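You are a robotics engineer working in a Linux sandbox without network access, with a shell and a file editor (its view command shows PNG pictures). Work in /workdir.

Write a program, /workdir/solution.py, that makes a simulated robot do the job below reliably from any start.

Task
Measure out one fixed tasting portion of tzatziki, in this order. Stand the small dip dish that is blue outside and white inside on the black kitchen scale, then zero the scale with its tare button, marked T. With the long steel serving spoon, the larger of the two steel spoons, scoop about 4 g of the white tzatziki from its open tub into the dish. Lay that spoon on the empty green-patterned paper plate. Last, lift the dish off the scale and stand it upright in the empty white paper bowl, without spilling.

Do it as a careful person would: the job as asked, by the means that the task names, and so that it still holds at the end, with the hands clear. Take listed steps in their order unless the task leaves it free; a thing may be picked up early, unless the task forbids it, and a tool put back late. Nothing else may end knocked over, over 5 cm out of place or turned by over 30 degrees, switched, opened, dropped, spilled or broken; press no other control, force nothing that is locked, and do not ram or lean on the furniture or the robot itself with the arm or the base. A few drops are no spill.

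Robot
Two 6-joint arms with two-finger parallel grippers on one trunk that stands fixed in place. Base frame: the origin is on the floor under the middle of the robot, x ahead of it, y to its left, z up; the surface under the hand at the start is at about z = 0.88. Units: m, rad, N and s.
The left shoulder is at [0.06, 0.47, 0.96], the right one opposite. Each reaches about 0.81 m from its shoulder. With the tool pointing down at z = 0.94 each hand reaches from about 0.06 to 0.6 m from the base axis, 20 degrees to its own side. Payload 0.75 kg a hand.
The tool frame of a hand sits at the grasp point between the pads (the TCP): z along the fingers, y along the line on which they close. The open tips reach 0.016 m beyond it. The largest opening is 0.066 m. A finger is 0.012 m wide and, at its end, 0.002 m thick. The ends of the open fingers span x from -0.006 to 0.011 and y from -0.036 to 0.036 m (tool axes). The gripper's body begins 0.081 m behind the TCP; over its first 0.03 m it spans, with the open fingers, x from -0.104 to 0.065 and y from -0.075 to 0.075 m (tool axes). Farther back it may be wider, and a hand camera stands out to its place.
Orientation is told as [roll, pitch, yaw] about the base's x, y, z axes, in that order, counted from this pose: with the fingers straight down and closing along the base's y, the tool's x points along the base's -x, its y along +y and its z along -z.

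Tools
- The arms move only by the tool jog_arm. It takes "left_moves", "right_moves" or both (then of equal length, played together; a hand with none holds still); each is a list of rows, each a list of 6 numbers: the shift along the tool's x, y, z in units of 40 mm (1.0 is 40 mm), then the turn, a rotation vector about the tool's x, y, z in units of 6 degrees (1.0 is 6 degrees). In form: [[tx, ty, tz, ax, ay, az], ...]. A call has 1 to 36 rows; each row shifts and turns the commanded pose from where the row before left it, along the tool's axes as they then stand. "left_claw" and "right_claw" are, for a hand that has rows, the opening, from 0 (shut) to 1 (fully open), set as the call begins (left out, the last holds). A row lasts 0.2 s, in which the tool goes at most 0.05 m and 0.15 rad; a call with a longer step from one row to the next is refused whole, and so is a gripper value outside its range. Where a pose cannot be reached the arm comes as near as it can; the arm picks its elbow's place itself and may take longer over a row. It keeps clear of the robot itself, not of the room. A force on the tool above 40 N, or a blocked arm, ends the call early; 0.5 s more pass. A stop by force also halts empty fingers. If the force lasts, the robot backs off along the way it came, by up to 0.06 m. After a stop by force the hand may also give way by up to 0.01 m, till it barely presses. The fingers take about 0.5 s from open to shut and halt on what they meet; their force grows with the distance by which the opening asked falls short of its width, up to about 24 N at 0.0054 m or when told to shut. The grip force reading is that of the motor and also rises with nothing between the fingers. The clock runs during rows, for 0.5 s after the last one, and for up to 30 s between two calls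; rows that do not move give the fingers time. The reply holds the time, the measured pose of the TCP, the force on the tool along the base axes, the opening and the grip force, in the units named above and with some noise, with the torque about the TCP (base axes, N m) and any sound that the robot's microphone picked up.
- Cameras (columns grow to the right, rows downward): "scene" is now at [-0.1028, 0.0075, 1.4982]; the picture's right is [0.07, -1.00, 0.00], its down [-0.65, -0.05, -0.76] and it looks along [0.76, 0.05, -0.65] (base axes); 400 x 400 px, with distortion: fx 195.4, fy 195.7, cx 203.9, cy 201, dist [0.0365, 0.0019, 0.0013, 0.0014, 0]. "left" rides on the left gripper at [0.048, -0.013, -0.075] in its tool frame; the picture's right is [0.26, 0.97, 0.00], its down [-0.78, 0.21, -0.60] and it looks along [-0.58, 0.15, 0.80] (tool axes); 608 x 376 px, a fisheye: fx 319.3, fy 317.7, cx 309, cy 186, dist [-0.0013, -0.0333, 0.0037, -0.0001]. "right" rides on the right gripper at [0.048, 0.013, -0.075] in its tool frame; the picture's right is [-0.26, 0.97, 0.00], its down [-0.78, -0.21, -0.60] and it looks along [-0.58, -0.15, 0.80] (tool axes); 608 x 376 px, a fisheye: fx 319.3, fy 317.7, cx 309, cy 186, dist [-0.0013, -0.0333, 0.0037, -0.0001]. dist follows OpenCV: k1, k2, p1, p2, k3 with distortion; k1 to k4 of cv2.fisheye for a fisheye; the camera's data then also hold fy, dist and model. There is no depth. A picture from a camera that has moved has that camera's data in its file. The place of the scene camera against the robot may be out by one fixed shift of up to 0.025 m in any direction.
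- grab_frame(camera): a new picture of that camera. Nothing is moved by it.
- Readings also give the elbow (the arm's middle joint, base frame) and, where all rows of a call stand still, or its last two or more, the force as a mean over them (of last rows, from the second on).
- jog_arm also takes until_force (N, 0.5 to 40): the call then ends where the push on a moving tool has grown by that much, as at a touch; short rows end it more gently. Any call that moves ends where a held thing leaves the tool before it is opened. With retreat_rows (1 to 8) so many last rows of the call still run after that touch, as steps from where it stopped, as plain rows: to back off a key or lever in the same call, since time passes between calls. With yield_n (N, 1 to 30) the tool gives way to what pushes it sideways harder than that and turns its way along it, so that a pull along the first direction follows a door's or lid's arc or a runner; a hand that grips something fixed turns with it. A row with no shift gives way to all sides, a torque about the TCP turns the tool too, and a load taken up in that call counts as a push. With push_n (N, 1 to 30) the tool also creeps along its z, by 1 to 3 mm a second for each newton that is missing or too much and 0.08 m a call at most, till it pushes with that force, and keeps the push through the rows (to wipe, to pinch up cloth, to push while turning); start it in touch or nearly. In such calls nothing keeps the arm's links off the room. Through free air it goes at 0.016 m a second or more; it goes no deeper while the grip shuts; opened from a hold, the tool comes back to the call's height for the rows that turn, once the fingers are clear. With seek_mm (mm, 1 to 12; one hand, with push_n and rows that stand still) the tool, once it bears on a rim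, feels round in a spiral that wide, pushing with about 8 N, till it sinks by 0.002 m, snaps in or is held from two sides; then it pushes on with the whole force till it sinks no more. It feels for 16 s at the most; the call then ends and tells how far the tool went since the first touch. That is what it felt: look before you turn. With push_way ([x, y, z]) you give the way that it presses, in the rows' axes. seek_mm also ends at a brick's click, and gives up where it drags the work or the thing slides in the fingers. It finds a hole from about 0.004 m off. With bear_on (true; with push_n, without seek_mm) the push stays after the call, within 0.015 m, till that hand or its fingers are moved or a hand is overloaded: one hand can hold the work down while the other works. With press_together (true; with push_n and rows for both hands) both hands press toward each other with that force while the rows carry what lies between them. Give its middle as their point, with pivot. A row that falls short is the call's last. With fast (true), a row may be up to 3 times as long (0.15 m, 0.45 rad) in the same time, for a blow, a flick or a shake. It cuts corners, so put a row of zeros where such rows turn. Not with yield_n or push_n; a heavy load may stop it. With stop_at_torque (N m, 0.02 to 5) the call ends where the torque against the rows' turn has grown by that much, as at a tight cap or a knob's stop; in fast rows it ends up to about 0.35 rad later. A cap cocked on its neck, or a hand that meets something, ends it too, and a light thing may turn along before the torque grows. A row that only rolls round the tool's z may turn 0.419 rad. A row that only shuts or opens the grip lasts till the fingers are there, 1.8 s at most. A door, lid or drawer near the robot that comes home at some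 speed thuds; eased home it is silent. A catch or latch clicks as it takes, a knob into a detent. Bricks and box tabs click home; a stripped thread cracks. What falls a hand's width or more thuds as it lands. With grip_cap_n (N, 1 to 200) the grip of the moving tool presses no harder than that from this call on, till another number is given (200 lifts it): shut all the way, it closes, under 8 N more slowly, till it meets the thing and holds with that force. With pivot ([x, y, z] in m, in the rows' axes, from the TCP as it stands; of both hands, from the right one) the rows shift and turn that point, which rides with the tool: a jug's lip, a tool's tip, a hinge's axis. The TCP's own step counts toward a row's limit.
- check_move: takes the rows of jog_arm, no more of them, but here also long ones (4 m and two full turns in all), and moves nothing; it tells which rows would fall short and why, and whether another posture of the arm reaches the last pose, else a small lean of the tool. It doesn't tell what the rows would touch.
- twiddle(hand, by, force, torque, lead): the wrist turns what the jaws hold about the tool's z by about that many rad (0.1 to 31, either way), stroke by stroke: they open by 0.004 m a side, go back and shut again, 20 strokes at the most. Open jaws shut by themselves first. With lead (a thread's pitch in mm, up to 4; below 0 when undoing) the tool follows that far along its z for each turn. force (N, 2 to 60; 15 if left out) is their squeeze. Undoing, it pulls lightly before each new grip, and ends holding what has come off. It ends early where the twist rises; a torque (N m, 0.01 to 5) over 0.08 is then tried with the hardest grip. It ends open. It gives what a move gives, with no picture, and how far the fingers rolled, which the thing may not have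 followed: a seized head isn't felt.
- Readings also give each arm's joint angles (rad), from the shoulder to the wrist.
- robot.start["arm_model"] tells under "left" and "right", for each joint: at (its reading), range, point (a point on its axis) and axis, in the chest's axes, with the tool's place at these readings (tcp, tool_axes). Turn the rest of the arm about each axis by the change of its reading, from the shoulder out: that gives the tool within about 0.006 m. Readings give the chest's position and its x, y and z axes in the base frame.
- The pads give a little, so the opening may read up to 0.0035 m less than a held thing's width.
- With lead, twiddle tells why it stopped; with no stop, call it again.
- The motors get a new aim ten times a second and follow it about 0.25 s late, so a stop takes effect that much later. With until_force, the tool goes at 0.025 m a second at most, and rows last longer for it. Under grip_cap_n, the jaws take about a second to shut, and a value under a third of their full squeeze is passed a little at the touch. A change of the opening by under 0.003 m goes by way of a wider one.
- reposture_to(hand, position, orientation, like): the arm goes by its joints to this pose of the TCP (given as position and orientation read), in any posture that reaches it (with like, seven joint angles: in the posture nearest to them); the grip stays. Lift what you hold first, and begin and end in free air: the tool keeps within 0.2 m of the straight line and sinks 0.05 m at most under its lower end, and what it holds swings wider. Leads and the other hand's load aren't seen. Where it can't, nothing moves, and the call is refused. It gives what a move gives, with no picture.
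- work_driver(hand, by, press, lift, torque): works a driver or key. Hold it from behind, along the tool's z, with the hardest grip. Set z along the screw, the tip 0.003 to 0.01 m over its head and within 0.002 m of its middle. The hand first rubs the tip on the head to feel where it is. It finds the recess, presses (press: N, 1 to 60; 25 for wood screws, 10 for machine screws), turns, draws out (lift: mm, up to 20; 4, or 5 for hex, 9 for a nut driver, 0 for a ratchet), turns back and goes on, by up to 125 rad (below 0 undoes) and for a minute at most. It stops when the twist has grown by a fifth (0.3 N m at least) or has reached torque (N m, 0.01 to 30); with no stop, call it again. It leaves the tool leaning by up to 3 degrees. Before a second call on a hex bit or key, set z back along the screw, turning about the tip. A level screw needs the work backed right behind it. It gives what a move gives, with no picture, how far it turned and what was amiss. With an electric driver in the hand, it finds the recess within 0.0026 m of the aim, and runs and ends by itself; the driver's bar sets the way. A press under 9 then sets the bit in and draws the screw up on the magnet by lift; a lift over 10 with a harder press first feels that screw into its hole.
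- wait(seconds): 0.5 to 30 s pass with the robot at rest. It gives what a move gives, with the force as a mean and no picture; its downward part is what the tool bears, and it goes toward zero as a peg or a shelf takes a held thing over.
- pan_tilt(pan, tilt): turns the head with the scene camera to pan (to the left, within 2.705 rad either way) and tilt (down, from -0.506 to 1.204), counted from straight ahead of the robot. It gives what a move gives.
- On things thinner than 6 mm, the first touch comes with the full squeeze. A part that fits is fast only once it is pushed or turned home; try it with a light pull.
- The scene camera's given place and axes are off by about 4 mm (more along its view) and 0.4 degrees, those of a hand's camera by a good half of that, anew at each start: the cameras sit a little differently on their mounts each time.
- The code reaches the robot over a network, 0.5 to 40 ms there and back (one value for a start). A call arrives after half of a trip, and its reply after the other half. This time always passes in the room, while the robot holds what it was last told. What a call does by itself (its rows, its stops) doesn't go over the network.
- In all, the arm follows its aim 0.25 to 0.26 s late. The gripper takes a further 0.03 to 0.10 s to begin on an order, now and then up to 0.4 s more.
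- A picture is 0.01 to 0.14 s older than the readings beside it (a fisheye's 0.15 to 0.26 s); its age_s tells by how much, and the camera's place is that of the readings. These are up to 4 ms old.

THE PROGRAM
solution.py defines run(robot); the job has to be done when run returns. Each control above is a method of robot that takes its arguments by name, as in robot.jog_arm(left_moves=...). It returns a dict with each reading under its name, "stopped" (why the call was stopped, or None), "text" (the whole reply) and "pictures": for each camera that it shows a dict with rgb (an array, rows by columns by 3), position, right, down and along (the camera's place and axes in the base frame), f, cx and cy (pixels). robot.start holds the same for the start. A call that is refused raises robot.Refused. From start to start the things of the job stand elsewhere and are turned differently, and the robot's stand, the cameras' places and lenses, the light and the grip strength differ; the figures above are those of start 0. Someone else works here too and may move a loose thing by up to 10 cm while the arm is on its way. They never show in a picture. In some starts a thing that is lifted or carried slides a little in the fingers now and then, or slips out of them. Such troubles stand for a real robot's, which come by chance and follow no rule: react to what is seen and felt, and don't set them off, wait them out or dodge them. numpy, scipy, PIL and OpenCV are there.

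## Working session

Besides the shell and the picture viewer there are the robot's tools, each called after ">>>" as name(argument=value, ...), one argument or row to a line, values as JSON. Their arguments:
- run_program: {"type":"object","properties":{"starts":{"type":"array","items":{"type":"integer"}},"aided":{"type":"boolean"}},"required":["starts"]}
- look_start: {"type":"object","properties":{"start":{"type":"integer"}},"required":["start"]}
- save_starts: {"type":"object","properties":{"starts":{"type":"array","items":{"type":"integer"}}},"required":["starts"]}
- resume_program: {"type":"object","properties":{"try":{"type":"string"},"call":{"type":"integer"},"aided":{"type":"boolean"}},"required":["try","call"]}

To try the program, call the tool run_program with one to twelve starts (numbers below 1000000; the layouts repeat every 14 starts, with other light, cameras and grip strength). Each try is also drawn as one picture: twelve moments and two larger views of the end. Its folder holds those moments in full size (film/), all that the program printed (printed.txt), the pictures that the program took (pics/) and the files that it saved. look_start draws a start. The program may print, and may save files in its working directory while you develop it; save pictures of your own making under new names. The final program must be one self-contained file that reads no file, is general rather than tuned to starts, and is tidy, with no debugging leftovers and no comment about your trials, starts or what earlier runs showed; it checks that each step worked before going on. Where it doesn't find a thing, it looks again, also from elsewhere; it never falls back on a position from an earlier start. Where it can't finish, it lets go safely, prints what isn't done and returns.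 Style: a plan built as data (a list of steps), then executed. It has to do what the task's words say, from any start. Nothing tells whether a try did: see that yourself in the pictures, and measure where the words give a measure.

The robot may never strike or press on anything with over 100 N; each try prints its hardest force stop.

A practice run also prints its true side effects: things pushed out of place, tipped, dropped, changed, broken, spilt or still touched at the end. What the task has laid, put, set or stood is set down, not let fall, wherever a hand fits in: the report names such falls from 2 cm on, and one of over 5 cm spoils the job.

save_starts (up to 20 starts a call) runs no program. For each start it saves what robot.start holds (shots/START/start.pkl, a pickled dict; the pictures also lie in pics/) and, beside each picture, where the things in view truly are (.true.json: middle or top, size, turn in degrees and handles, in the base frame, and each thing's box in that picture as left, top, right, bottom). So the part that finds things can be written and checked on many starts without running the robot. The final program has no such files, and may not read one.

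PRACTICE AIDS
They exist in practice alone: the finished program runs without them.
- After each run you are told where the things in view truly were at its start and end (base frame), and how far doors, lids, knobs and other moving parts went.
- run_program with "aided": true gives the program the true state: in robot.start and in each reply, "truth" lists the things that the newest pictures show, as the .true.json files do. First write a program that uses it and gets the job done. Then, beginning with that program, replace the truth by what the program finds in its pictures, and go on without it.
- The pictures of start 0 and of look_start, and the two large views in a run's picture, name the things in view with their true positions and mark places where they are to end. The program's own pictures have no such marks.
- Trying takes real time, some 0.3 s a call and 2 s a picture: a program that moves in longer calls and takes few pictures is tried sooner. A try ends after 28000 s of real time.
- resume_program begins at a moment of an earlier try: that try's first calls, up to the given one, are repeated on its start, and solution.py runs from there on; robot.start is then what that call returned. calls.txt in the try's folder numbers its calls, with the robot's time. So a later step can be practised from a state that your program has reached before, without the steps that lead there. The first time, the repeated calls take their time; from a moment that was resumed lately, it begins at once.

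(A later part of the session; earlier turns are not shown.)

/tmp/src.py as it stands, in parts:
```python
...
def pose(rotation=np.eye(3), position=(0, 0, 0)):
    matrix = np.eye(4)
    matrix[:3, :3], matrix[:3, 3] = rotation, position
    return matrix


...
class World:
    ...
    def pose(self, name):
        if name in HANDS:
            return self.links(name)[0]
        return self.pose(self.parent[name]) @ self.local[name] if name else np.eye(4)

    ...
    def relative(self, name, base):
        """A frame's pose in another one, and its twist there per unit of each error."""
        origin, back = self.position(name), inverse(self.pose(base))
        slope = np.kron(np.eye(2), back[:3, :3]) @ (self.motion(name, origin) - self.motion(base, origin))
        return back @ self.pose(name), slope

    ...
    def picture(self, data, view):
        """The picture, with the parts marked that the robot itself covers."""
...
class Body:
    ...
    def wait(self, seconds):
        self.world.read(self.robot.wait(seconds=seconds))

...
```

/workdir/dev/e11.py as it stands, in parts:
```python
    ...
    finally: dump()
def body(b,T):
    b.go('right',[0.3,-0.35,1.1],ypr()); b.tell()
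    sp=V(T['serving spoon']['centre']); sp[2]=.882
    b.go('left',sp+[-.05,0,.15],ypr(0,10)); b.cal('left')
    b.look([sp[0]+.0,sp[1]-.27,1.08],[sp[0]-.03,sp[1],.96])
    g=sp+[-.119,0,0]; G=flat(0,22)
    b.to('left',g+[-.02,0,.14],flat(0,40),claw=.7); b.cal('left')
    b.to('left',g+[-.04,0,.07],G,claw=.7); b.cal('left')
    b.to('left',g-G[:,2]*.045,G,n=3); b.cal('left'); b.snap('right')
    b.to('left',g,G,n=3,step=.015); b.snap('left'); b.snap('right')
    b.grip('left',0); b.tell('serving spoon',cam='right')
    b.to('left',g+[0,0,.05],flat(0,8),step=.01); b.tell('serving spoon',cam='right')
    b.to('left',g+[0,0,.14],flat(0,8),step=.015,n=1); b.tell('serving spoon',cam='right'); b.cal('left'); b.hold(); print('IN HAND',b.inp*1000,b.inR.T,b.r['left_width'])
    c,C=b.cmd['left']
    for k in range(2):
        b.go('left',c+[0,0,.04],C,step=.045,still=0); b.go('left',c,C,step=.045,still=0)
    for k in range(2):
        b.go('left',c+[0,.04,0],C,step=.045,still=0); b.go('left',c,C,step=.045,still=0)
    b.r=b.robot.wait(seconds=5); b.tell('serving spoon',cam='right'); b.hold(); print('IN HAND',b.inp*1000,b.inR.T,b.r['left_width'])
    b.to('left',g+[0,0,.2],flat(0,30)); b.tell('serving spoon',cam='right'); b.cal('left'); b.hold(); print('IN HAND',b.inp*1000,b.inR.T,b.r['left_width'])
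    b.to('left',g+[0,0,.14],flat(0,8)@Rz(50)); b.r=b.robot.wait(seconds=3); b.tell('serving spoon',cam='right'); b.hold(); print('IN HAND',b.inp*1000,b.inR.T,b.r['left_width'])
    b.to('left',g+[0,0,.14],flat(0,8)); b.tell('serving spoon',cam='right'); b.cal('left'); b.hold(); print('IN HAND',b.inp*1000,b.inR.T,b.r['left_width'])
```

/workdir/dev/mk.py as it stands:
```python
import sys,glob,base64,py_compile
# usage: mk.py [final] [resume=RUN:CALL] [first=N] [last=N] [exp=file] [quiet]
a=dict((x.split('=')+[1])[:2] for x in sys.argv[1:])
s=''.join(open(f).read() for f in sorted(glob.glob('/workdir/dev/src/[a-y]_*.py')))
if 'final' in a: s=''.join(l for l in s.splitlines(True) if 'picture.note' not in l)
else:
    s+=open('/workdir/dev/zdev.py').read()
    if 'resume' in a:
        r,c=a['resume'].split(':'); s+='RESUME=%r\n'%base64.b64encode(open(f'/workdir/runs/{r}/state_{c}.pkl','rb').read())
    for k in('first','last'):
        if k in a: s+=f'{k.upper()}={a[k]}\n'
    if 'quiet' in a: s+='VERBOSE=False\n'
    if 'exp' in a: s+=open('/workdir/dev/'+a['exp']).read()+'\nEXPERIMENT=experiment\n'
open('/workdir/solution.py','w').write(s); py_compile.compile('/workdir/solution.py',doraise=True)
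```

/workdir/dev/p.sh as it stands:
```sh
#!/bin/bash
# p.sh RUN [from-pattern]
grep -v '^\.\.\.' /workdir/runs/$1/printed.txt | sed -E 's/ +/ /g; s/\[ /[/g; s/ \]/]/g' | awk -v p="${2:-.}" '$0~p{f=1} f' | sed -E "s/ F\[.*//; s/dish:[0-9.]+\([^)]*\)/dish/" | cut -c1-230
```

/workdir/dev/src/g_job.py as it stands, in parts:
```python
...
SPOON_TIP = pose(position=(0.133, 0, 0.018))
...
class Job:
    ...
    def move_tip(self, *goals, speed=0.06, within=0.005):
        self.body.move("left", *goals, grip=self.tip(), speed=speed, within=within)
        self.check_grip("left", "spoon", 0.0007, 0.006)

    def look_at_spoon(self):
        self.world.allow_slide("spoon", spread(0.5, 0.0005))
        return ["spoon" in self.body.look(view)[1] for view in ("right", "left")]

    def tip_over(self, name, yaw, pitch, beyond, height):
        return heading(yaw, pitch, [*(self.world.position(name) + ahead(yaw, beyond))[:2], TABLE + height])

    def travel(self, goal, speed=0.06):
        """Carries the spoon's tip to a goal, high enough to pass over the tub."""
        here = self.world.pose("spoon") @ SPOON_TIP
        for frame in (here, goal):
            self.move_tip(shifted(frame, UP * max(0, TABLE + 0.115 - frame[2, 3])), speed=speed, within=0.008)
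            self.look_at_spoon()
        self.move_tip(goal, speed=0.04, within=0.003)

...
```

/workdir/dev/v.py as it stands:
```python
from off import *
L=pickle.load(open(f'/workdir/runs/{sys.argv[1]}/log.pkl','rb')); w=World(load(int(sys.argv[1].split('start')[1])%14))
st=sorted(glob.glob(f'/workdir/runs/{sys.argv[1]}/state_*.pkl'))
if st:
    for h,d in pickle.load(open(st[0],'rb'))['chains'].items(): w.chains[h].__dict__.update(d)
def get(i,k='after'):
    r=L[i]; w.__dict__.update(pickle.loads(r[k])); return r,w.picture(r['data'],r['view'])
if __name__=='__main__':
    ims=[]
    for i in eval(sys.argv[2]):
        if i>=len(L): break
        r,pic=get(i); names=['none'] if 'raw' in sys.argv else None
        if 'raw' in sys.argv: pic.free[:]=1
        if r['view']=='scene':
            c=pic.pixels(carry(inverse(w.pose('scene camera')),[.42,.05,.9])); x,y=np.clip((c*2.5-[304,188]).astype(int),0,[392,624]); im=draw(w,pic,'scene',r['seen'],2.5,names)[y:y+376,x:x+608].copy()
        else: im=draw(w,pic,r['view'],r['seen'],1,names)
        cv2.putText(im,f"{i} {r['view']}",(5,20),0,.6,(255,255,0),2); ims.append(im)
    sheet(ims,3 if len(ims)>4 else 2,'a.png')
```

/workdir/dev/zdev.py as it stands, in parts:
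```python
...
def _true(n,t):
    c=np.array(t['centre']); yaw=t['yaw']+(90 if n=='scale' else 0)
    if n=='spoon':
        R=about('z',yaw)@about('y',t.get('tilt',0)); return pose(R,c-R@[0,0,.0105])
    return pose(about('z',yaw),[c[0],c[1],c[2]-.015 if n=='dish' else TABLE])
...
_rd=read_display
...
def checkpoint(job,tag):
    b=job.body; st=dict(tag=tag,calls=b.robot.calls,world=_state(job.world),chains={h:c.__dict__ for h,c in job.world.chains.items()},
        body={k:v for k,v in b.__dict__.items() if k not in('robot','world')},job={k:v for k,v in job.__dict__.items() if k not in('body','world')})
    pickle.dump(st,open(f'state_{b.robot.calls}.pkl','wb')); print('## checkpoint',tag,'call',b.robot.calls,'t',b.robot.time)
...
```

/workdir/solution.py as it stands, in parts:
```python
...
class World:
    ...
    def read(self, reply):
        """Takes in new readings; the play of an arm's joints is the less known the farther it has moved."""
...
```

```bash
cd /workdir/dev; sed -i 's/| cut -c1-230/| sed -E "s\/ F\\[.*\/\/; s\/dish:[0-9.]+\\([^)]*\\)\/dish\/" | cut -c1-230/' p.sh; ./p.sh 024_start1
```

```text
## checkpoint scoop call 56 t 75.1
 L0 c57 t75 scene plate:0.93 [bowl 1.0] tub:1.00 dish scale:0.90 [spoon 0.8](tip[-0.2 1.8 -5.4] yaw0.2 pitch13.2/12)
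 m c58 left n1 to[443.5 132.9 995.] miss[-5.1 -1.7 -5.3][0.2 0.4 -0.2] w1.5
 L1 c59 t77 right tub:0.96 dish scale:0.83
 L2 c60 t77 left tub:0.96 spoon:0.75(tip[0.2 2.2 1.7] yaw0.4 pitch12.7/14)
 m c61 left n1 to[529.7 7.9 995.] miss[-0.7 1.6 2.9][-0.4 0. -0.1] w1.5
 L3 c62 t80 right tub:0.96 dish scale:0.84 spoon:0.79(tip[1. 6.8 1.4] yaw1.2 pitch29.9/31)
 L4 c63 t80 left tub:1.00 dish [scale 0.3] spoon:0.71(tip[-0.3 4.1 1.8] yaw0.9 pitch30.1/31)
 m c65 left n2 to[529.7 7.9 960.] miss[0.4 -0.6 -0.][0. -0. 0.] w1.5
 L5 c66 t83 right plate:0.71 tub:0.84 dish scale:0.85 spoon:0.67(tip[-1. 1.4 2.] yaw-0.1 pitch29.9/31)
 L6 c67 t83 left tub:0.84 spoon:0.81(tip[-0.6 1.6 2.] yaw-0.1 pitch30.1/31)
 m c72 left n5 to[529.7 8. 935.] miss[0.8 0.2 2.2][-0.2 -0.2 0.1] w1.5
 L7 c73 t88 right plate:0.69 tub:0.85 dish scale:0.91 spoon:0.78(tip[-0.8 1.2 1.] yaw0.5 pitch29.8/31)
 L8 c74 t88 left tub:0.96 spoon:0.80(tip[-0. 1.7 0.6] yaw0.7 pitch29.8/31)
 m c78 left n4 to[529.3 8. 910.] miss[-0.8 -0.7 -2.4][0.2 0.1 -0.1] w1.5
 L9 c80 t96 right plate:0.62 tub:0.94 dish scale:0.84 spoon:0.65(tip[-0.2 -0.3 2.3] yaw0.4 pitch30.3/31)
 L10 c81 t96 left tub:0.98 spoon:0.72(tip[-0.5 -0.9 2.1] yaw-0.1 pitch30.2/31)
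 m c82 left n1 to[529.5 8.2 970.] miss[-0.3 0.6 -3.3][0.4 0. -0.] w1.5
 L11 c84 t107 right plate:0.67 tub:0.71 [dish 0.7]([0.2 0.4 -0.1] tilt0/0) scale:0.68 spoon:0.61(tip[-1.2 -0.3 2.3] yaw0.0 pitch18.5/19)
 L12 c85 t107 left tub:0.98 spoon:0.83(tip[-0.6 2.1 0.6] yaw0.3 pitch18.9/19)
 m c86 left n1 to[529.6 9.5 995.] miss[-0.2 -2.2 0.6][-0.2 0.1 -0.1] w1.5
 L13 c87 t108 right [plate 0.3] tub:0.94 dish scale:0.81 spoon:0.74(tip[-1.3 -0.2 -1.2] yaw-0.2 pitch18.8/19)
 L14 c88 t108 left tub:1.00 dish [scale 0.3] spoon:0.84(tip[-1.3 -0.5 -1.2] yaw-0.2 pitch19.0/19)
 m c89 left n1 to[506.4 -157.1 995.] miss[1.4 2.1 4.4][0.1 -0.1 -0.1] w1.5
 L15 c90 t112 right [plate 0.3] tub:0.93 dish scale:0.76 spoon:0.85(tip[-4.9 -4. 1.5] yaw-0.8 pitch17.4/18)
 L16 c91 t112 left dish scale:0.74 spoon:0.80(tip[-1.9 -0.5 -0.] yaw-0.3 pitch17.7/18)
 m c96 left n5 to[506.4 -157.1 955.] miss[-0.3 -0.3 -0.8][-0.2 0. 0.] w1.5
 L17 c97 t119 right [plate 0.3] [tub 1.0] [dish 0.7]([0.2 0.4 -0.] tilt0/0) scale:0.60 spoon:0.79(tip[-1.8 -2.1 0.3] yaw0.2 pitch17.8/18)
 L18 c98 t119 left dish scale:0.74 spoon:0.72(tip[-0.3 0. -2.5] yaw0.5 pitch18.1/18)
YAW -25.0
## checkpoint over call 98 t 118.6
 L19 c99 t119 right [plate 0.3] [tub 1.0] [dish 0.7]([0.2 0.5 -0.] tilt0/0) scale:0.65 spoon:0.63(tip[-0.2 -0.8 -2.3] yaw0.5 pitch18.1/18)
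 display 0 (0 0.94, 8 0.86)
 L20 c101 t121 right [plate 0.3] [tub 1.0] [dish 0.7]([0.2 0.5 -0.] tilt0/0) scale:0.70 spoon:0.79(tip[1. 0.7 -1.3] yaw0.7 pitch17.9/18)
 display 0 (0 0.94, 8 0.86)
 L21 c103 t123 right [plate 0.3] tub:0.85 [dish 0.7]([0.2 0.5 -0.] tilt0/0) scale:0.80 spoon:0.83(tip[0.1 0.8 -1.1] yaw0.7 pitch17.9/18)
 display 0 (0 0.95, 8 0.87)
```

```bash
cd /workdir/dev; python3 v.py 024_start1 "[9,10,11,12,15,19]" raw
```

```text
(no output)
```

View /workdir/view/a.png

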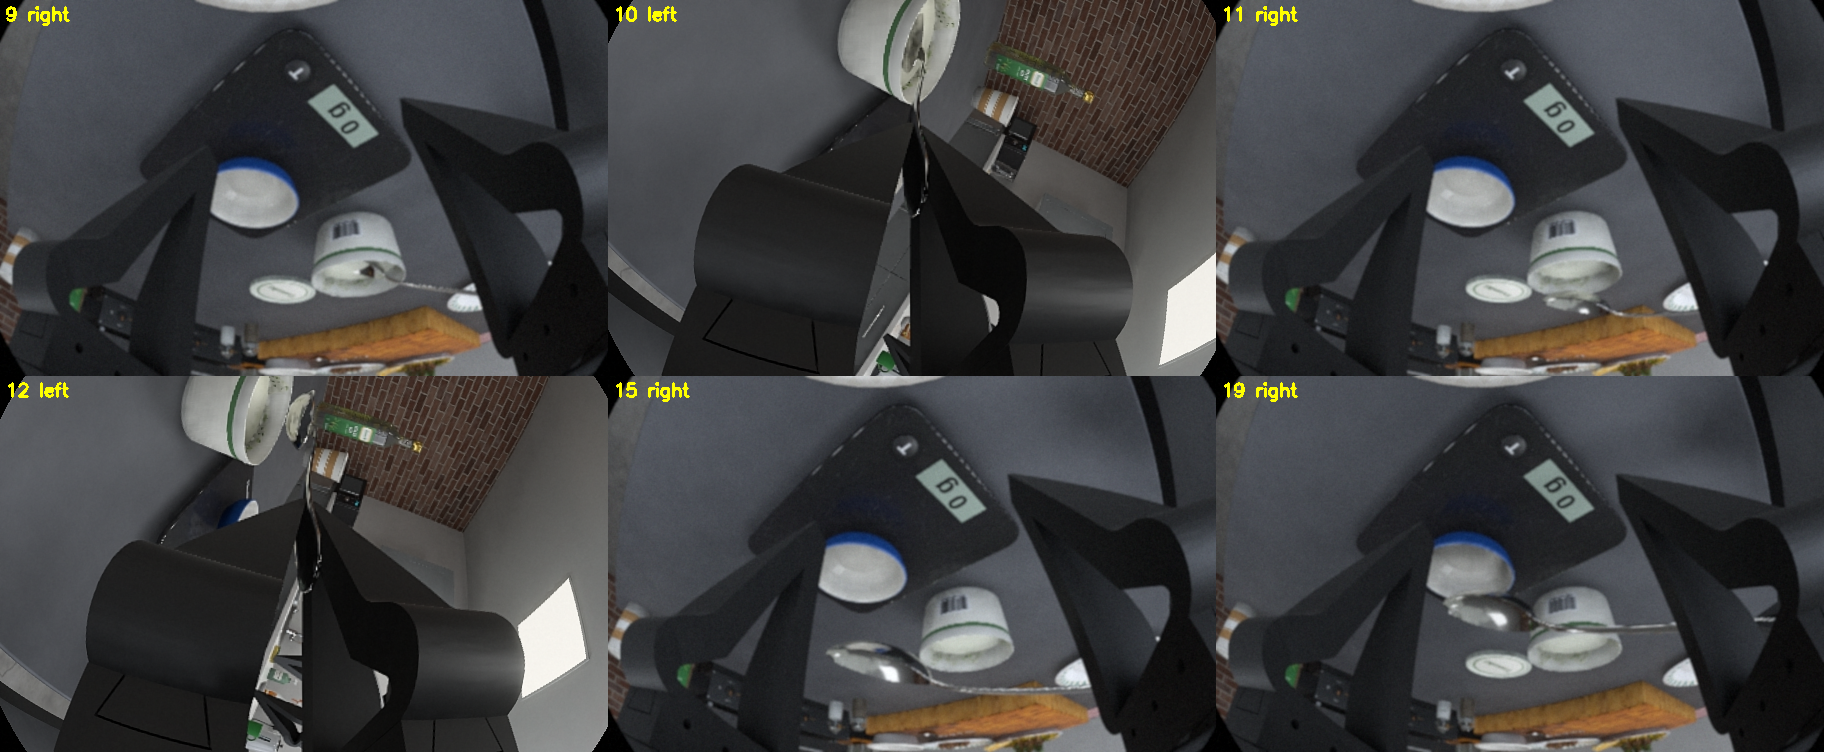

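```bash
cd /workdir/dev; cat > x1.py <<'E'

def rd(job,n,dt=.5):
    out=[]
    for i in range(n):
        pic=job.world.picture(job.body.robot.grab_frame(camera='right')['pictures']['right'],'right')
        out.append(_rd(pic,job.world.relative('scale','right camera')[0]))
        if i<n-1: job.body.wait(dt)
    return out
def experiment(job):
    yaw=-25
    for p in (22,24,26,27,28,29,30,32,34,38,45):
        job.move_tip(job.tip_over("dish", yaw, p, 0.012, 0.068), speed=0.03, within=0.02)
        print('P',p,round(-np.degrees(np.arcsin(job.world.pose('spoon')[2,0])),1),job.body.robot.time,rd(job,7,1))
    job.move_tip(job.tip_over("dish", yaw, 15, 0.012, 0.08), speed=0.06, within=0.02)
    print(rd(job,3,1))
    job.travel(job.tip_over("tub", -20, 15, 0.03, 0.115)); print(rd(job,2,1))
E
python3 mk.py resume=024_start1:98 exp=x1.py quiet
```

```text
(no output)
```

>>> resume_program(
  try="024_start1",
  call=98,
)

```text
start 1: the program ran to its end; ended at 261 s after 172 calls; force stops 0; side effects: serving spoon is still touched; picture: runs/025_start1/film.png
truly, at the start (base frame, m): dip dish middle [0.302, -0.028, 0.895], turned 179.0 degrees; kitchen scale pan top [0.498, -0.15, 0.898], turned -90.0 degrees; kitchen scale tare button middle [0.394, -0.205, 0.899], slid to -0.0 (shut 0.0, open 0.002); serving spoon middle [0.315, 0.133, 0.89], turned 0.0 degrees; tzatziki tub middle [0.496, 0.02, 0.914], turned 97.0 degrees; paper plate middle [0.371, 0.425, 0.891], turned -17.0 degrees; paper bowl middle [0.31, -0.29, 0.901], turned -90.0 degrees; kitchen scale middle [0.48, -0.15, 0.889], turned -90.0 degrees
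truly, at the end (base frame, m): dip dish middle [0.497, -0.15, 0.913], turned 179.0 degrees; kitchen scale pan top [0.498, -0.15, 0.898], turned -90.0 degrees; kitchen scale tare button middle [0.394, -0.205, 0.899], slid to -0.0 (shut 0.0, open 0.002); serving spoon middle [0.4, 0.052, 1.022], turned -18.0 degrees; tzatziki tub middle [0.496, 0.02, 0.914], turned 97.0 degrees; paper plate middle [0.371, 0.425, 0.891], turned -17.0 degrees; paper bowl middle [0.312, -0.32, 0.901], turned -89.0 degrees; kitchen scale middle [0.48, -0.15, 0.889], turned -90.0 degrees; tzatziki tub lid middle [0.7, 0.1, 0.885], turned -90.0 degrees
truly, parts that move: kitchen scale tare button slides from 0 (shut) to 2 (open) mm: -0 at the start, -0 to -0 on the way, -0 at the end
 0, 0, 0, 0, 0]
P 27 27.0 154.3 [0, 0, 0, 0, 0, 0, 0]
P 28 28.0 165.4 [0, 0, 0, 0, 0, 0, 0]
P 29 28.6 176.6 [0, 0, 0, 0, 0, 0, 0]
P 30 30.1 187.7 [0, 0, 0, 0, 0, 0, 0]
P 32 32.1 198.8 [0, 0, 0, 0, 0, 0, 0]
P 34 33.8 209.9 [0, 0, 0, 0, 0, 0, 0]
P 38 38.2 221.7 [0, 0, 0, 0, 0, 0, 0]
P 45 44.8 233.9 [0, 0, 0, 0, 0, 0, 0]
[0, 0, 0]
  L0 c261 t254 right [plate 0.3] tub:0.85 dish:1.00 scale:0.85 spoon:0.81
  L1 c262 t254 left dish:1.00 scale:0.77 spoon:0.76
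  L2 c265 t258 right [plate 0.3] tub:0.95 dish:1.00 scale:0.88 spoon:0.70
  L3 c266 t258 left tub:1.00 dish:1.00 [scale 0.3] spoon:0.90
[0, 0]
............................................................................................................................................................................................................................................................................................................................................................................................................................................................................................................................................................................................................................................................................................................................................................................................................................................................................................................................................................................................................................................................................................................................................................................................................................................................................................................................................................................................................................................................................................................................................................................................................................................................................................................................................................................................................................................................................................................................................................................
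```

```bash
cd /workdir/dev; ./p.sh 025_start1
```

```text
P 22 21.8 120.4 [0, 0, 0, 0, 0, 0, 0]
P 24 24.2 131.8 [0, 0, 0, 0, 0, 0, 0]
P 26 26.0 143.2 [0, 0, 0, 0, 0, 0, 0]
P 27 27.0 154.3 [0, 0, 0, 0, 0, 0, 0]
P 28 28.0 165.4 [0, 0, 0, 0, 0, 0, 0]
P 29 28.6 176.6 [0, 0, 0, 0, 0, 0, 0]
P 30 30.1 187.7 [0, 0, 0, 0, 0, 0, 0]
P 32 32.1 198.8 [0, 0, 0, 0, 0, 0, 0]
P 34 33.8 209.9 [0, 0, 0, 0, 0, 0, 0]
P 38 38.2 221.7 [0, 0, 0, 0, 0, 0, 0]
P 45 44.8 233.9 [0, 0, 0, 0, 0, 0, 0]
[0, 0, 0]
 L0 c261 t254 right [plate 0.3] tub:0.85 dish:1.00 scale:0.85 spoon:0.81
 L1 c262 t254 left dish:1.00 scale:0.77 spoon:0.76
 L2 c265 t258 right [plate 0.3] tub:0.95 dish:1.00 scale:0.88 spoon:0.70
 L3 c266 t258 left tub:1.00 dish:1.00 [scale 0.3] spoon:0.90
[0, 0]
```

```bash
cd /workdir/dev; cat e12.py | cut -c1-250; sed -n 46,80p lib1.py | cut -c1-200; grep -v '^\.\.\.' ../runs/017_start0/printed.txt | cut -c1-150 | wc -l; ls ../runs/017_start0/pics | wc -l; ls ../runs/025_start1/pics | tail -12
```

```text
from scipy.spatial.transform import Rotation as Rot
np.set_printoptions(precision=2,suppress=True,linewidth=200)
def flat(yaw,dip): return about('z',yaw)@about('y',dip)@np.array([[0,0,1.],[1,0,0],[0,1,0]])
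DOWN=np.diag([-1.,1,-1])
def rows(a,b):
    t=twist_between(a,b); n=int(max(np.linalg.norm(t[:3])/.1,np.linalg.norm(t[3:])/.03))+1; out=[]
    for i in range(n):
        R=nudged(a,t*i/n)[:3,:3]; out.append([*(R.T@t[3:]/n/.04),*(np.degrees(R.T@t[:3])/n/6)])
    return [[float(v) for v in r] for r in out]
def run(robot):
    w=World(robot.start); aim={h:w.pose(h) for h in HANDS}
    def go(h,T,still=1):
        r=robot.jog_arm(**{h+'_moves':rows(aim[h],T)+[[0]*6]*still}); aim[h]=T; w.read(r)
        if r['stopped']: print('STOP',r['stopped'])
    go('right',pose(DOWN,[.3,-.35,1.1]))
    for h,T in [('left',pose(flat(-20,45),[.3,.05,1.1])),('left',pose(flat(-20,25),[.28,-.1,1.06])),('left',pose(flat(0,25),[.22,.13,1.0])),('left',pose(DOWN,[.25,.35,1.1])),('right',pose(about('y',-17)@about('z',90)@DOWN,[.46,-.15,1.02]))]:
        go(h,T); c=w.chains[h]; q=c.solve(T,w.joints[h]); print(h,np.degrees(q),'lag',np.degrees(q-w.joints[h]))
        if T[1,3]==.35: continue
        for d in [3,0,-3,0,.3,.6,.9,.6,.3,0,-.3,-.6,-.9,-1.2,-1.8,-2.4]:
            qc=q+np.radians(d)*np.array([1,-1,1,1,1,1]); go(h,c.forward(qc)[0]); print('  ',d,np.degrees(qc-w.joints[h]))
        w.read(robot.wait(seconds=3)); print('   w',np.degrees(qc-w.joints[h]))
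        T=c.forward(qc)[0]
        w.read(robot.reposture_to(hand=h,position=T[:3,3].tolist(),orientation=Rot.from_matrix(T[:3,:3]@DOWN).as_euler('xyz').tolist())); print('   r',np.degrees(qc-w.joints[h]))
def flat(yaw,dip,side=1):
    z=V([1.,0,0]); x=V([0,side,0.]); return Rz(yaw)@Ry(dip)@np.stack([x,np.cross(z,x),z],1)
65
42
297_right.json
297_right.png
298_left.json
298_left.png
301_right.json
301_right.png
302_left.json
302_left.png
304_right.json
304_right.png
307_right.json
307_right.png
```

```bash
cd /workdir/dev; for r in 013 014 015; do echo; echo "== $r"; python3 - <<E
s=open('/workdir/runs/${r}_start0/solution.py').read()
i=s.rindex('def body'); print(s[i:][:3000])
E
done
```

```text
== 013

== 014
def body(b,T):
    b.E['left']=Rot.from_rotvec(np.radians([1.6,1.8,-.2])).as_matrix(); b.d['left']=V([2,10,0])/1000
    b.cmd['left']=(V([0.438,-0.057,1.038]),b.cmd['left'][1])
    b.tell('serving spoon'); b.hold()
    tub=V(T['tzatziki tub']['centre']); dish=V(T['dip dish']['centre'])
    yaw=-44; u=Rz(yaw)[:,0]
    a=dish+u*.01
    b.spoon([a[0],a[1],.96],TIP,yaw,16,step=.012); b.snap('right','back')
    b.r=b.robot.wait(seconds=2); b.snap('right','+2')
    for k in (.25,.5,.75,1):
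        a=dish+(tub-dish)*k+u*.01
        b.spoon([a[0],a[1],.985],TIP,yaw,16,step=.015); b.snap('right',f'away {k}')
    b.r=b.robot.wait(seconds=2); b.snap('right','+2')
    a=tub+u*.0
    b.spoon([a[0],a[1],.965],TIP,yaw,60,step=.02,n=1); b.tell('serving spoon',cam='right')
    for t in (2,3,5):
        b.r=b.robot.wait(seconds=t); b.snap('right',f'+{t}')
    b.spoon([a[0],a[1],.99],TIP,yaw,16,step=.02); b.tell('serving spoon',cam='right')
    pl=V(T['paper plate']['centre']); yaw=-20; u=Rz(yaw)[:,0]
    a=pl+u*.07; BOT=V([.094,0,-.0105])
    b.spoon([a[0],a[1],.97],BOT,yaw,14,step=.03,n=1); b.tell('serving spoon')
    b.spoon([a[0],a[1],.895],BOT,yaw,12,step=.015,n=2); b.tell('serving spoon')
    c,C=b.cmd['left']
    b.go('left',c+[0,0,-.028],C,step=.004); b.tell('serving spoon')
    b.grip('left',.45); b.tell('serving spoon')
    c,C=b.cmd['left']; b.go('left',c+[-.02,0,.12],C,step=.02); b.tell('serving spoon'); b.snap('right','end')
    b.look([pl[0]-.05,pl[1]-.22,1.12],pl+[.05,0,0]) if 0 else None


== 015
def body(b,T):
    rp(b,'right',V([0.3,-0.35,1.1]),ypr()); b.go('right'); rp(b,'right',V([0.3,-0.35,1.09]),ypr());  b.go('right'); b.tell()
    sp=V(T['serving spoon']['centre']); sp[2]=.88
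    b.go('left',sp+[-.05,0,.15],ypr(0,10)); b.cal('left')
    b.look([sp[0]-.04,sp[1]-.24,1.05],[sp[0]-.04,sp[1],.98])
    corner=V([.0095,0,.016])
    for gx,lean in((-.04,50),(-.06,50),(-.08,55),(-.02,50)):
        b.tell(); t=T['serving spoon']; sp=V(t['centre']); sp[2]=.88; Z=Rz(t['yaw'])
        print('=====',gx,lean,t)
        G=Z@ypr(0,lean)
        g=sp+Z@V([gx,0,0])-G@corner
        b.to('left',g+[0,0,.05],G,claw=.45,n=1)
        b.to('left',g+[0,0,.012],G,n=3,step=.015)
        c,C=b.cmd['left']
        r=b.robot.jog_arm(left_moves=rows_between(c,C,c+[0,0,-.025],C,step=.002),until_force=5); b.r=r
        b.cmd['left']=pose(r,'left'); g=b.true('left')[0]
        b.grip('left',0); b.snap('right',f'{gx} shut')
        b.to('left',g+[0,0,.03],G,step=.01); b.tell('serving spoon',cam='right')
        b.to('left',g+[0,0,.13],G,step=.015,n=1); b.tell('serving spoon',cam='right'); b.snap('left')
        c,C=b.cmd['left']
        for k in range(2):
            b.go('left',c+[0,0,.04],C,step=.045,still=0); b.go('left',c,C,step=.045,still=0)
        b.r=b.robot.wait(seconds=5); b.tell('serving spoon',cam='right'); b.hold(); print('IN HAND',b.inp*1000,b.inR[:,0],b.r['left_width'])
        b.to('left',g+[0,0,.012],G,step=.008,n=2); b.to('left',g+[0,0,.003],G,step=.004,n=1)
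        b.grip('left',.45); b.to('left',g+[0,0,.08],G)
Traceback (most recent call last):
  File "<stdin>", line 2, in <module>
ValueError: substring not found
```

```bash
cd /workdir/dev; for r in 009 010 011 012 013; do echo; echo "== $r"; head -c 300 /workdir/runs/${r}_start0/calls.txt | head -2;  python3 - <<E
s=open('/workdir/runs/${r}_start0/solution.py').read()
i=s.rindex('def run'); print(s[i:][:2300])
E
done
```

```text
== 009
1 0.1 s grab_frame
2 2.4 s jog_arm
def run(robot):
    pass


== 010
1 0.1 s grab_frame
2 2.4 s jog_arm
def run(robot):
    pass


== 011
1 0.1 s grab_frame
2 2.4 s jog_arm
def run(robot):
    b=Sp(robot); T=b.T; keep('start',robot.start)
    try: body(b,T)
    finally: dump()
def body(b,T):
    b.E['left']=Rot.from_rotvec(np.radians([1.6,1.8,-.2])).as_matrix(); b.d['left']=V([2,10,0])/1000
    b.tell('serving spoon'); b.hold()
    print([ (k,{a:c for a,c in v.items() if a not in('box','size')}) for k,v in T.items() if 'scale' in k or 'dish' in k or 'tub' in k or 'tza' in k])
    tub=V(T['tzatziki tub']['centre']); dish=V(T['dip dish']['centre'])
    yaw=-44; u=Rz(yaw)[:,0]
    a=tub+u*.036
    b.spoon([a[0],a[1],.98],TIP,yaw,18,step=.008); b.tell('serving spoon',cam='right')
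    b.look([dish[0]-.17,dish[1]-.1,1.1],dish+[-.02,0,0]); b.snap('right')
    a=dish+u*.01
    b.spoon([a[0],a[1],.98],TIP,yaw,18,step=.012); b.tell('serving spoon',cam='right')
    b.spoon([a[0],a[1],.945],TIP,yaw,18,step=.012,n=1); b.tell('serving spoon',cam='right')
    for pit in (25,30,35,40,45,50,55,60):
        b.spoon([a[0],a[1],.945],TIP,yaw,pit,step=.012,turn=.04); b.r=b.robot.wait(seconds=2); b.tell('serving spoon',cam='right')
    print([ (k,{a:c for a,c in v.items() if a not in('box','size')}) for k,v in T.items() if 'scale' in k or 'dish' in k or 'tub' in k or 'tza' in k])


== 012
1 0.1 s grab_frame
2 2.4 s jog_arm
def run(robot):
    b=Sp(robot); T=b.T; keep('start',robot.start)
    try:
        for t in (.5,.5,.5,1,1,2,3,5,10,20,30,30):
            b.r=robot.wait(seconds=t); b.snap('right')
    finally: dump()


== 013
1 0.1 s grab_frame
2 2.4 s jog_arm
def run(robot):
    pass
```

```bash
cd /workdir/dev; grep -l "tzatziki tub" e*.py; grep -n "tub" e7.py e8.py e6.py 2>/dev/null | cut -c1-220 | head -30; grep -n "def spoon" -A12 lib1.py | cut -c1-200; grep -n "TIP" lib1.py | head -3; for r in 008 009 010; do grep -h "TRUTH" ../runs/${r}_start0/printed.txt | cut -c1-130 | tail -12; echo; done
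```

```text
e2.py
e3.py
e5.py
e6.py
e8.py
e8.py:9:    tub=V(T['tzatziki tub']['centre']); dish=V(T['dip dish']['centre'])
e8.py:15:        a=dish+(tub-dish)*k+u*.01
e8.py:18:    a=tub+u*.0
e6.py:8:    print([ (k,{a:c for a,c in v.items() if a not in('box','size')}) for k,v in T.items() if 'scale' in k or 'dish' in k or 'tub' in k or 'tza' in k])
e6.py:9:    tub=V(T['tzatziki tub']['centre']); dish=V(T['dip dish']['centre'])
e6.py:11:    a=tub+u*.036
e6.py:19:    print([ (k,{a:c for a,c in v.items() if a not in('box','size')}) for k,v in T.items() if 'scale' in k or 'dish' in k or 'tub' in k or 'tza' in k])
40:    def spoon(s,at,pt,yaw,pitch,roll=0,**kw):
41-        S=Rz(yaw)@Ry(pitch)@Rx(roll); R=S@s.inR.T
42-        s.to('left',V(at)-S@pt-R@s.inp,R,**kw)
43-    def look(s,eye,at,yaw=None):
44-        v=V(at)-V(eye); yaw=np.degrees(np.arctan2(v[1],v[0])); lean=np.degrees(np.arctan2(np.hypot(v[0],v[1]),-v[2]))-36
45-        R=ypr(yaw+14,lean); s.to('right',V(eye)-R@[.048,.013,-.075],R,claw=1)
46-def flat(yaw,dip,side=1):
47-    z=V([1.,0,0]); x=V([0,side,0.]); return Rz(yaw)@Ry(dip)@np.stack([x,np.cross(z,x),z],1)
35:TIP=V([.134,0,.006])
```

```bash
cd /workdir/runs; python3 - <<'E'
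import cv2,glob,numpy as np
f=sorted(glob.glob('025_start1/pics/*right.png')); print(len(f))
a=[f[i] for i in (0,7,21,42,56,63,70,76,78)]
ims=[cv2.resize(cv2.imread(x)[130:290,190:400],None,fx=2,fy=2,interpolation=cv2.INTER_CUBIC) for x in a]
ims=[i[::-1,::-1] for i in ims]
g=sorted(glob.glob('011_start0/pics/*right.png')); print(len(g))
top=np.vstack([np.hstack(ims[i:i+3]) for i in(0,3,6)])
b=np.hstack([cv2.resize(cv2.imread(x)[::-1,::-1],(630,390)) for x in (g[3],g[6])])
cv2.imwrite('/workdir/view/a.png',np.vstack([top,b]))
E
```

```text
84
12
```

View /workdir/view/a.png

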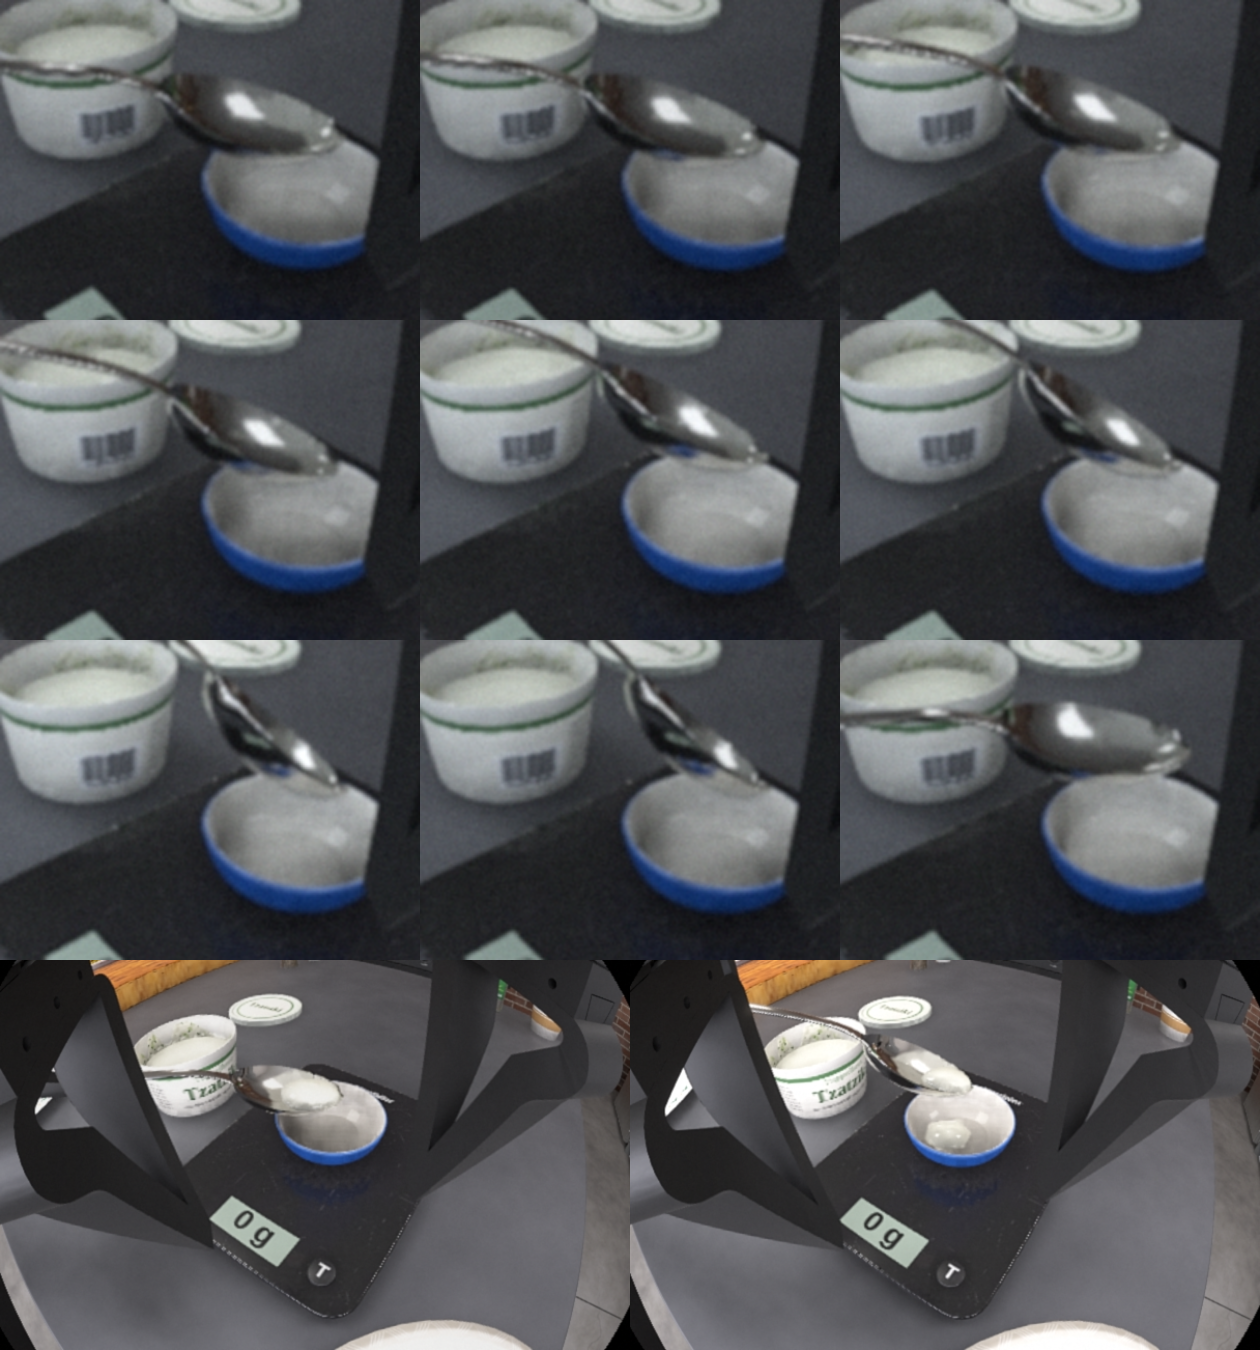

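```bash
cd /workdir/dev; cat e5.py | cut -c1-220; ls ../runs/009_start0 ../runs/010_start0; head -c 1500 ../runs/010_start0/printed.txt
```

```text
def run(robot):
    b=Sp(robot); T=b.T; keep('start',robot.start)
    try: body(b,T)
    finally: dump()
def body(b,T):
    b.E['left']=Rot.from_rotvec(np.radians([1.6,1.8,-.2])).as_matrix(); b.d['left']=V([2,10,0])/1000
    b.tell('serving spoon'); b.hold()
    tub=V(T['tzatziki tub']['centre']); dish=V(T['dip dish']['centre'])
    yaw=-42; u=Rz(yaw)[:,0]
    b.look([tub[0]-.14,tub[1]-.2,1.12],tub)
    a=tub+u*.036
    b.spoon([a[0],a[1],.99],TIP,yaw,10,n=1); b.tell('serving spoon',cam='right')
    b.spoon([a[0],a[1],.95],TIP,yaw,24,n=3); b.tell('serving spoon',cam='right')
    for z in (.93,.924,.920,.917):
        b.spoon([a[0],a[1],z],TIP,yaw,24,n=3,step=.005); b.tell('serving spoon','tzatziki tub',cam='right')
    b.r=b.robot.wait(seconds=3); b.snap('right')
    b.spoon([a[0],a[1],.94],TIP,yaw,18,n=1,step=.005); b.tell('serving spoon',cam='right')
    b.spoon([a[0],a[1],.98],TIP,yaw,0,n=1,step=.008,turn=.04); b.tell('serving spoon',cam='right'); b.snap('left')
../runs/009_start0:
calls.txt
film
film.png
printed.txt
solution.py

../runs/010_start0:
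calls.txt
film
film.png
printed.txt
solution.py
```

```bash
cd /workdir/runs; python3 - <<'E'
import cv2,glob,numpy as np
f=sorted(glob.glob('024_start1/pics/*right.png')); l=sorted(glob.glob('024_start1/pics/*left.png')); print(f,l)
ims=[cv2.resize(cv2.imread(x)[195:335,280:460],None,fx=3,fy=3,interpolation=cv2.INTER_CUBIC)[::-1,::-1] for x in f[3:6]]
iml=[cv2.resize(cv2.imread(x)[0:140,200:380],None,fx=3,fy=3,interpolation=cv2.INTER_CUBIC) for x in l[3:6]]
cv2.imwrite('/workdir/view/a.png',np.vstack([np.hstack(ims),np.hstack(iml)]))
E
ls 00[4-9]_start0/pics 2>/dev/null | head -80 | tr '\n' ' '; for r in 004 005 006 007 008; do grep -c tub ${r}_start0/printed.txt; done
```

```text
['024_start1/pics/074_right.png', '024_start1/pics/077_right.png', '024_start1/pics/082_right.png', '024_start1/pics/090_right.png', '024_start1/pics/098_right.png', '024_start1/pics/104_right.png', '024_start1/pics/107_right.png', '024_start1/pics/111_right.png', '024_start1/pics/119_right.png', '024_start1/pics/121_right.png', '024_start1/pics/123_right.png', '024_start1/pics/125_right.png'] ['024_start1/pics/075_left.png', '024_start1/pics/078_left.png', '024_start1/pics/083_left.png', '024_start1/pics/091_left.png', '024_start1/pics/099_left.png', '024_start1/pics/105_left.png', '024_start1/pics/108_left.png', '024_start1/pics/112_left.png', '024_start1/pics/120_left.png']
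004_start0/pics: 000_left.json 000_left.png 000_right.json 000_right.png 000_scene.json 000_scene.png 001_left.json 001_left.png 004_right.json 004_right.png 009_right.json 009_right.png 014_right.json 014_right.png 016_right.json 016_right.png 018_right.json 018_right.png 023_right.json 023_right.png 029_right.json 029_right.png 033_right.json 033_right.png 035_right.json 035_right.png 039_right.json 039_right.png 044_right.json 044_right.png 050_right.json 050_right.png 054_right.json 054_right.png 057_left.json 057_left.png 062_left.json 062_left.png 068_left.json 068_left.png 074_left.json 074_left.png 077_left.json 077_left.png 081_left.json 081_left.png 082_scene.json 082_scene.png  005_start0/pics: 056_scene.json 056_scene.png 058_left.json 058_left.png 063_left.json 063_left.png 067_left.json 067_left.png 073_left.json 073_left.png 075_left.json 075_left.png 080_left.json 080_left.png 081_scene.json 081_scene.png  006_start0/pics: 056_scene.json 056_scene.png 058_left.json 058_left.png 065_left.json 065_left.png 069_left.json 069_left.png 071_left.json 071_left.png 076_left.json 0
0
0
4
0
```

View /workdir/view/a.png

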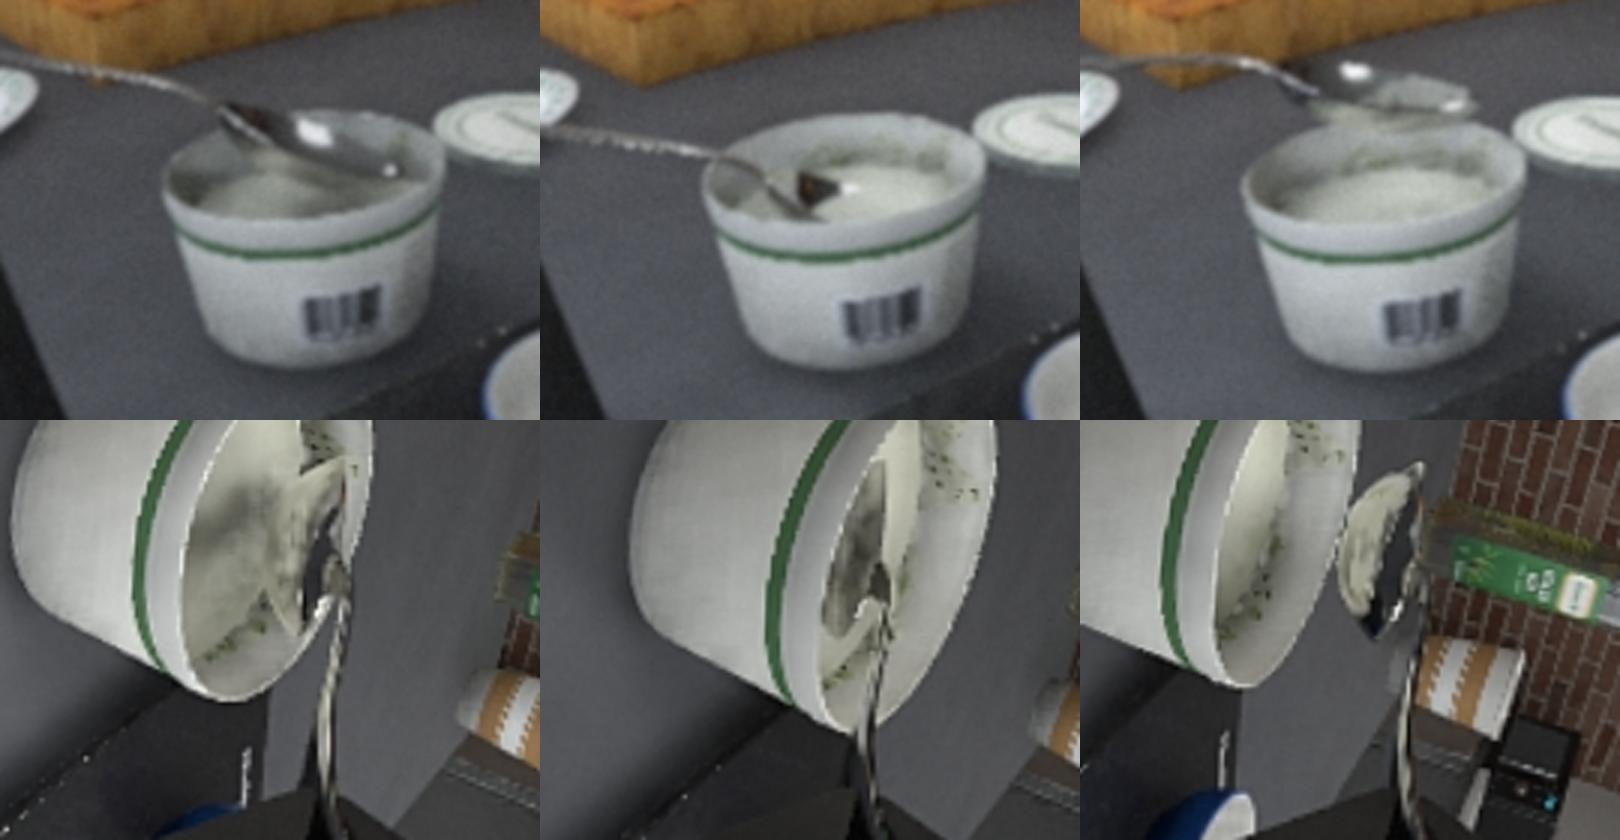

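```bash
cd /workdir/dev; cat > xl.py <<'E'

def rd(job,n=1,dt=.5):
    out=[]
    for i in range(n):
        pic=job.world.picture(job.body.robot.grab_frame(camera='right')['pictures']['right'],'right')
        out.append(_rd(pic,job.world.relative('scale','right camera')[0]))
        if i<n-1: job.body.wait(dt)
    return out
def tru(job,cam='right'):
    r=job.body.robot.grab_frame(camera=cam); t={x['name']:x for x in r['truth']}; s=t.get('serving spoon'); tb=t.get('tzatziki tub')
    return s and ((_true('spoon',s)@SPOON_TIP)[:3,3]*1000,s.get('tilt'),tb and tb['centre'])
def dump(job):
    job.travel(job.tip_over("dish", -25, 15, 0.012, 0.075)); job.body.robot.grab_frame(camera='right')
    job.move_tip(job.tip_over("dish", -25, 50, 0.0, 0.068),speed=.04,within=.02); job.body.wait(8)
    job.move_tip(job.tip_over("dish", -25, 15, 0.012, 0.08),within=.02); job.body.wait(2)
    job.travel(job.tip_over("tub", -15, 24, 0.036, 0.08),.1); return rd(job)
E
cat xl.py > x1.py; cat >> x1.py <<'E'
def experiment(job):
    global print
    T=lambda p,z,x=.036: job.tip_over("tub", -15, p, x, z)
    job.travel(T(24,.08),.1); job.look_at_spoon(); checkpoint(job,'above')
    for name,path,dwell in [('A',[T(23,.037)],6),('B',[T(23,.034)],.5),('C',[T(30,.03)],10),('D',[T(30,.03),T(20,.038)],5),('E',[T(24,.05,.02),T(24,.036,.026),T(24,.034,.04)],.5)]:
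        job.move_tip(*path,speed=.03,within=.004); job.body.wait(dwell); t=tru(job)
        job.move_tip(T(18,.06),T(18,.09),speed=.025); job.body.wait(3)
        print('RES',name,t,dump(job))
E
python3 mk.py resume=022_start1:56 exp=x1.py quiet
```

```text
(no output)
```

>>> resume_program(
  try="022_start1",
  call=56,
  aided=true,
)

```text
start 1: the program ran to its end; ended at 362 s after 164 calls; force stops 0; side effects: serving spoon is still touched; serving spoon does not stay where it was left; picture: runs/026_start1/film.png
truly, at the start (base frame, m): dip dish middle [0.302, -0.028, 0.895], turned 179.0 degrees; kitchen scale pan top [0.498, -0.15, 0.898], turned -90.0 degrees; kitchen scale tare button middle [0.394, -0.205, 0.899], slid to -0.0 (shut 0.0, open 0.002); serving spoon middle [0.315, 0.133, 0.89], turned 0.0 degrees; tzatziki tub middle [0.496, 0.02, 0.914], turned 97.0 degrees; paper plate middle [0.371, 0.425, 0.891], turned -17.0 degrees; paper bowl middle [0.31, -0.29, 0.901], turned -90.0 degrees; kitchen scale middle [0.48, -0.15, 0.889], turned -90.0 degrees
truly, at the end (base frame, m): dip dish middle [0.497, -0.15, 0.913], turned 179.0 degrees; kitchen scale pan top [0.498, -0.15, 0.898], turned -90.0 degrees; kitchen scale tare button middle [0.394, -0.205, 0.899], slid to -0.0 (shut 0.0, open 0.002); serving spoon middle [0.408, 0.047, 1.007], turned -16.0 degrees; tzatziki tub middle [0.496, 0.02, 0.914], turned 97.0 degrees; paper plate middle [0.371, 0.425, 0.891], turned -17.0 degrees; paper bowl middle [0.312, -0.32, 0.901], turned -89.0 degrees; kitchen scale middle [0.48, -0.15, 0.889], turned -90.0 degrees; tzatziki tub lid middle [0.7, 0.1, 0.885], turned -90.0 degrees
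truly, parts that move: kitchen scale tare button slides from 0 (shut) to 2 (open) mm: -0 at the start, -0 to -0 on the way, -0 at the end
h14.5/14)
  L42 c213 t355 right [plate 0.3] tub:0.76 dish:1.00([0.2 0.6 0. ] tilt0/0) scale:0.85 spoon:0.76(tip[ 4.3  0.3 -0.2] yaw1.1 pitch16.1/16)
  L43 c214 t355 left dish:1.00([0.2 0.6 0. ] tilt0/0) scale:0.72 spoon:0.75(tip[ 3.1  0.6 -0.2] yaw1.0 pitch16.3/16)
  L44 c216 t358 right [plate 0.3] tub:0.96 dish:1.00([0.2 0.6 0. ] tilt0/0) scale:0.86 spoon:0.77(tip[ 2.3 -4.   1.6] yaw0.6 pitch23.0/23)
  L45 c217 t358 left tub:1.00 dish:1.00([0.2 0.6 0. ] tilt0/0) [scale 0.3] spoon:0.80(tip[ 2.4 -1.8  0.5] yaw0.8 pitch23.4/23)
RES E (array([531.1,  11.6, 916.9]), 23, [0.496, 0.02, 0.914]) [0]
..............................................................................................................................................................................................................................................................................................................................................................................................................................................................................................................................................................................................................................................................................................................................................................................................................................................................................................................................................................................................................................................................................................................................................................................................................................................................................................................................................................................................................................................................................................................................................................................................................................................................................................................................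..............................................................................................................................................................................................................................................
```

```bash
cd /workdir/dev; ./p.sh 026_start1 | grep -v "^ L"
```

```text
## checkpoint above call 68 t 84.6
RES A (array([531.8, 12.4, 921.1]), 22, [0.496, 0.02, 0.914]) [0]
RES B (array([529.8, 13.4, 917.1]), 22, [0.496, 0.02, 0.914]) [0]
RES C (array([526.9, 9. , 917.1]), 29, [0.496, 0.02, 0.914]) [0]
RES D (array([525.8, 11.8, 920.8]), 19, [0.496, 0.02, 0.914]) [0]
RES E (array([531.1, 11.6, 916.9]), 23, [0.496, 0.02, 0.914]) [0]
```

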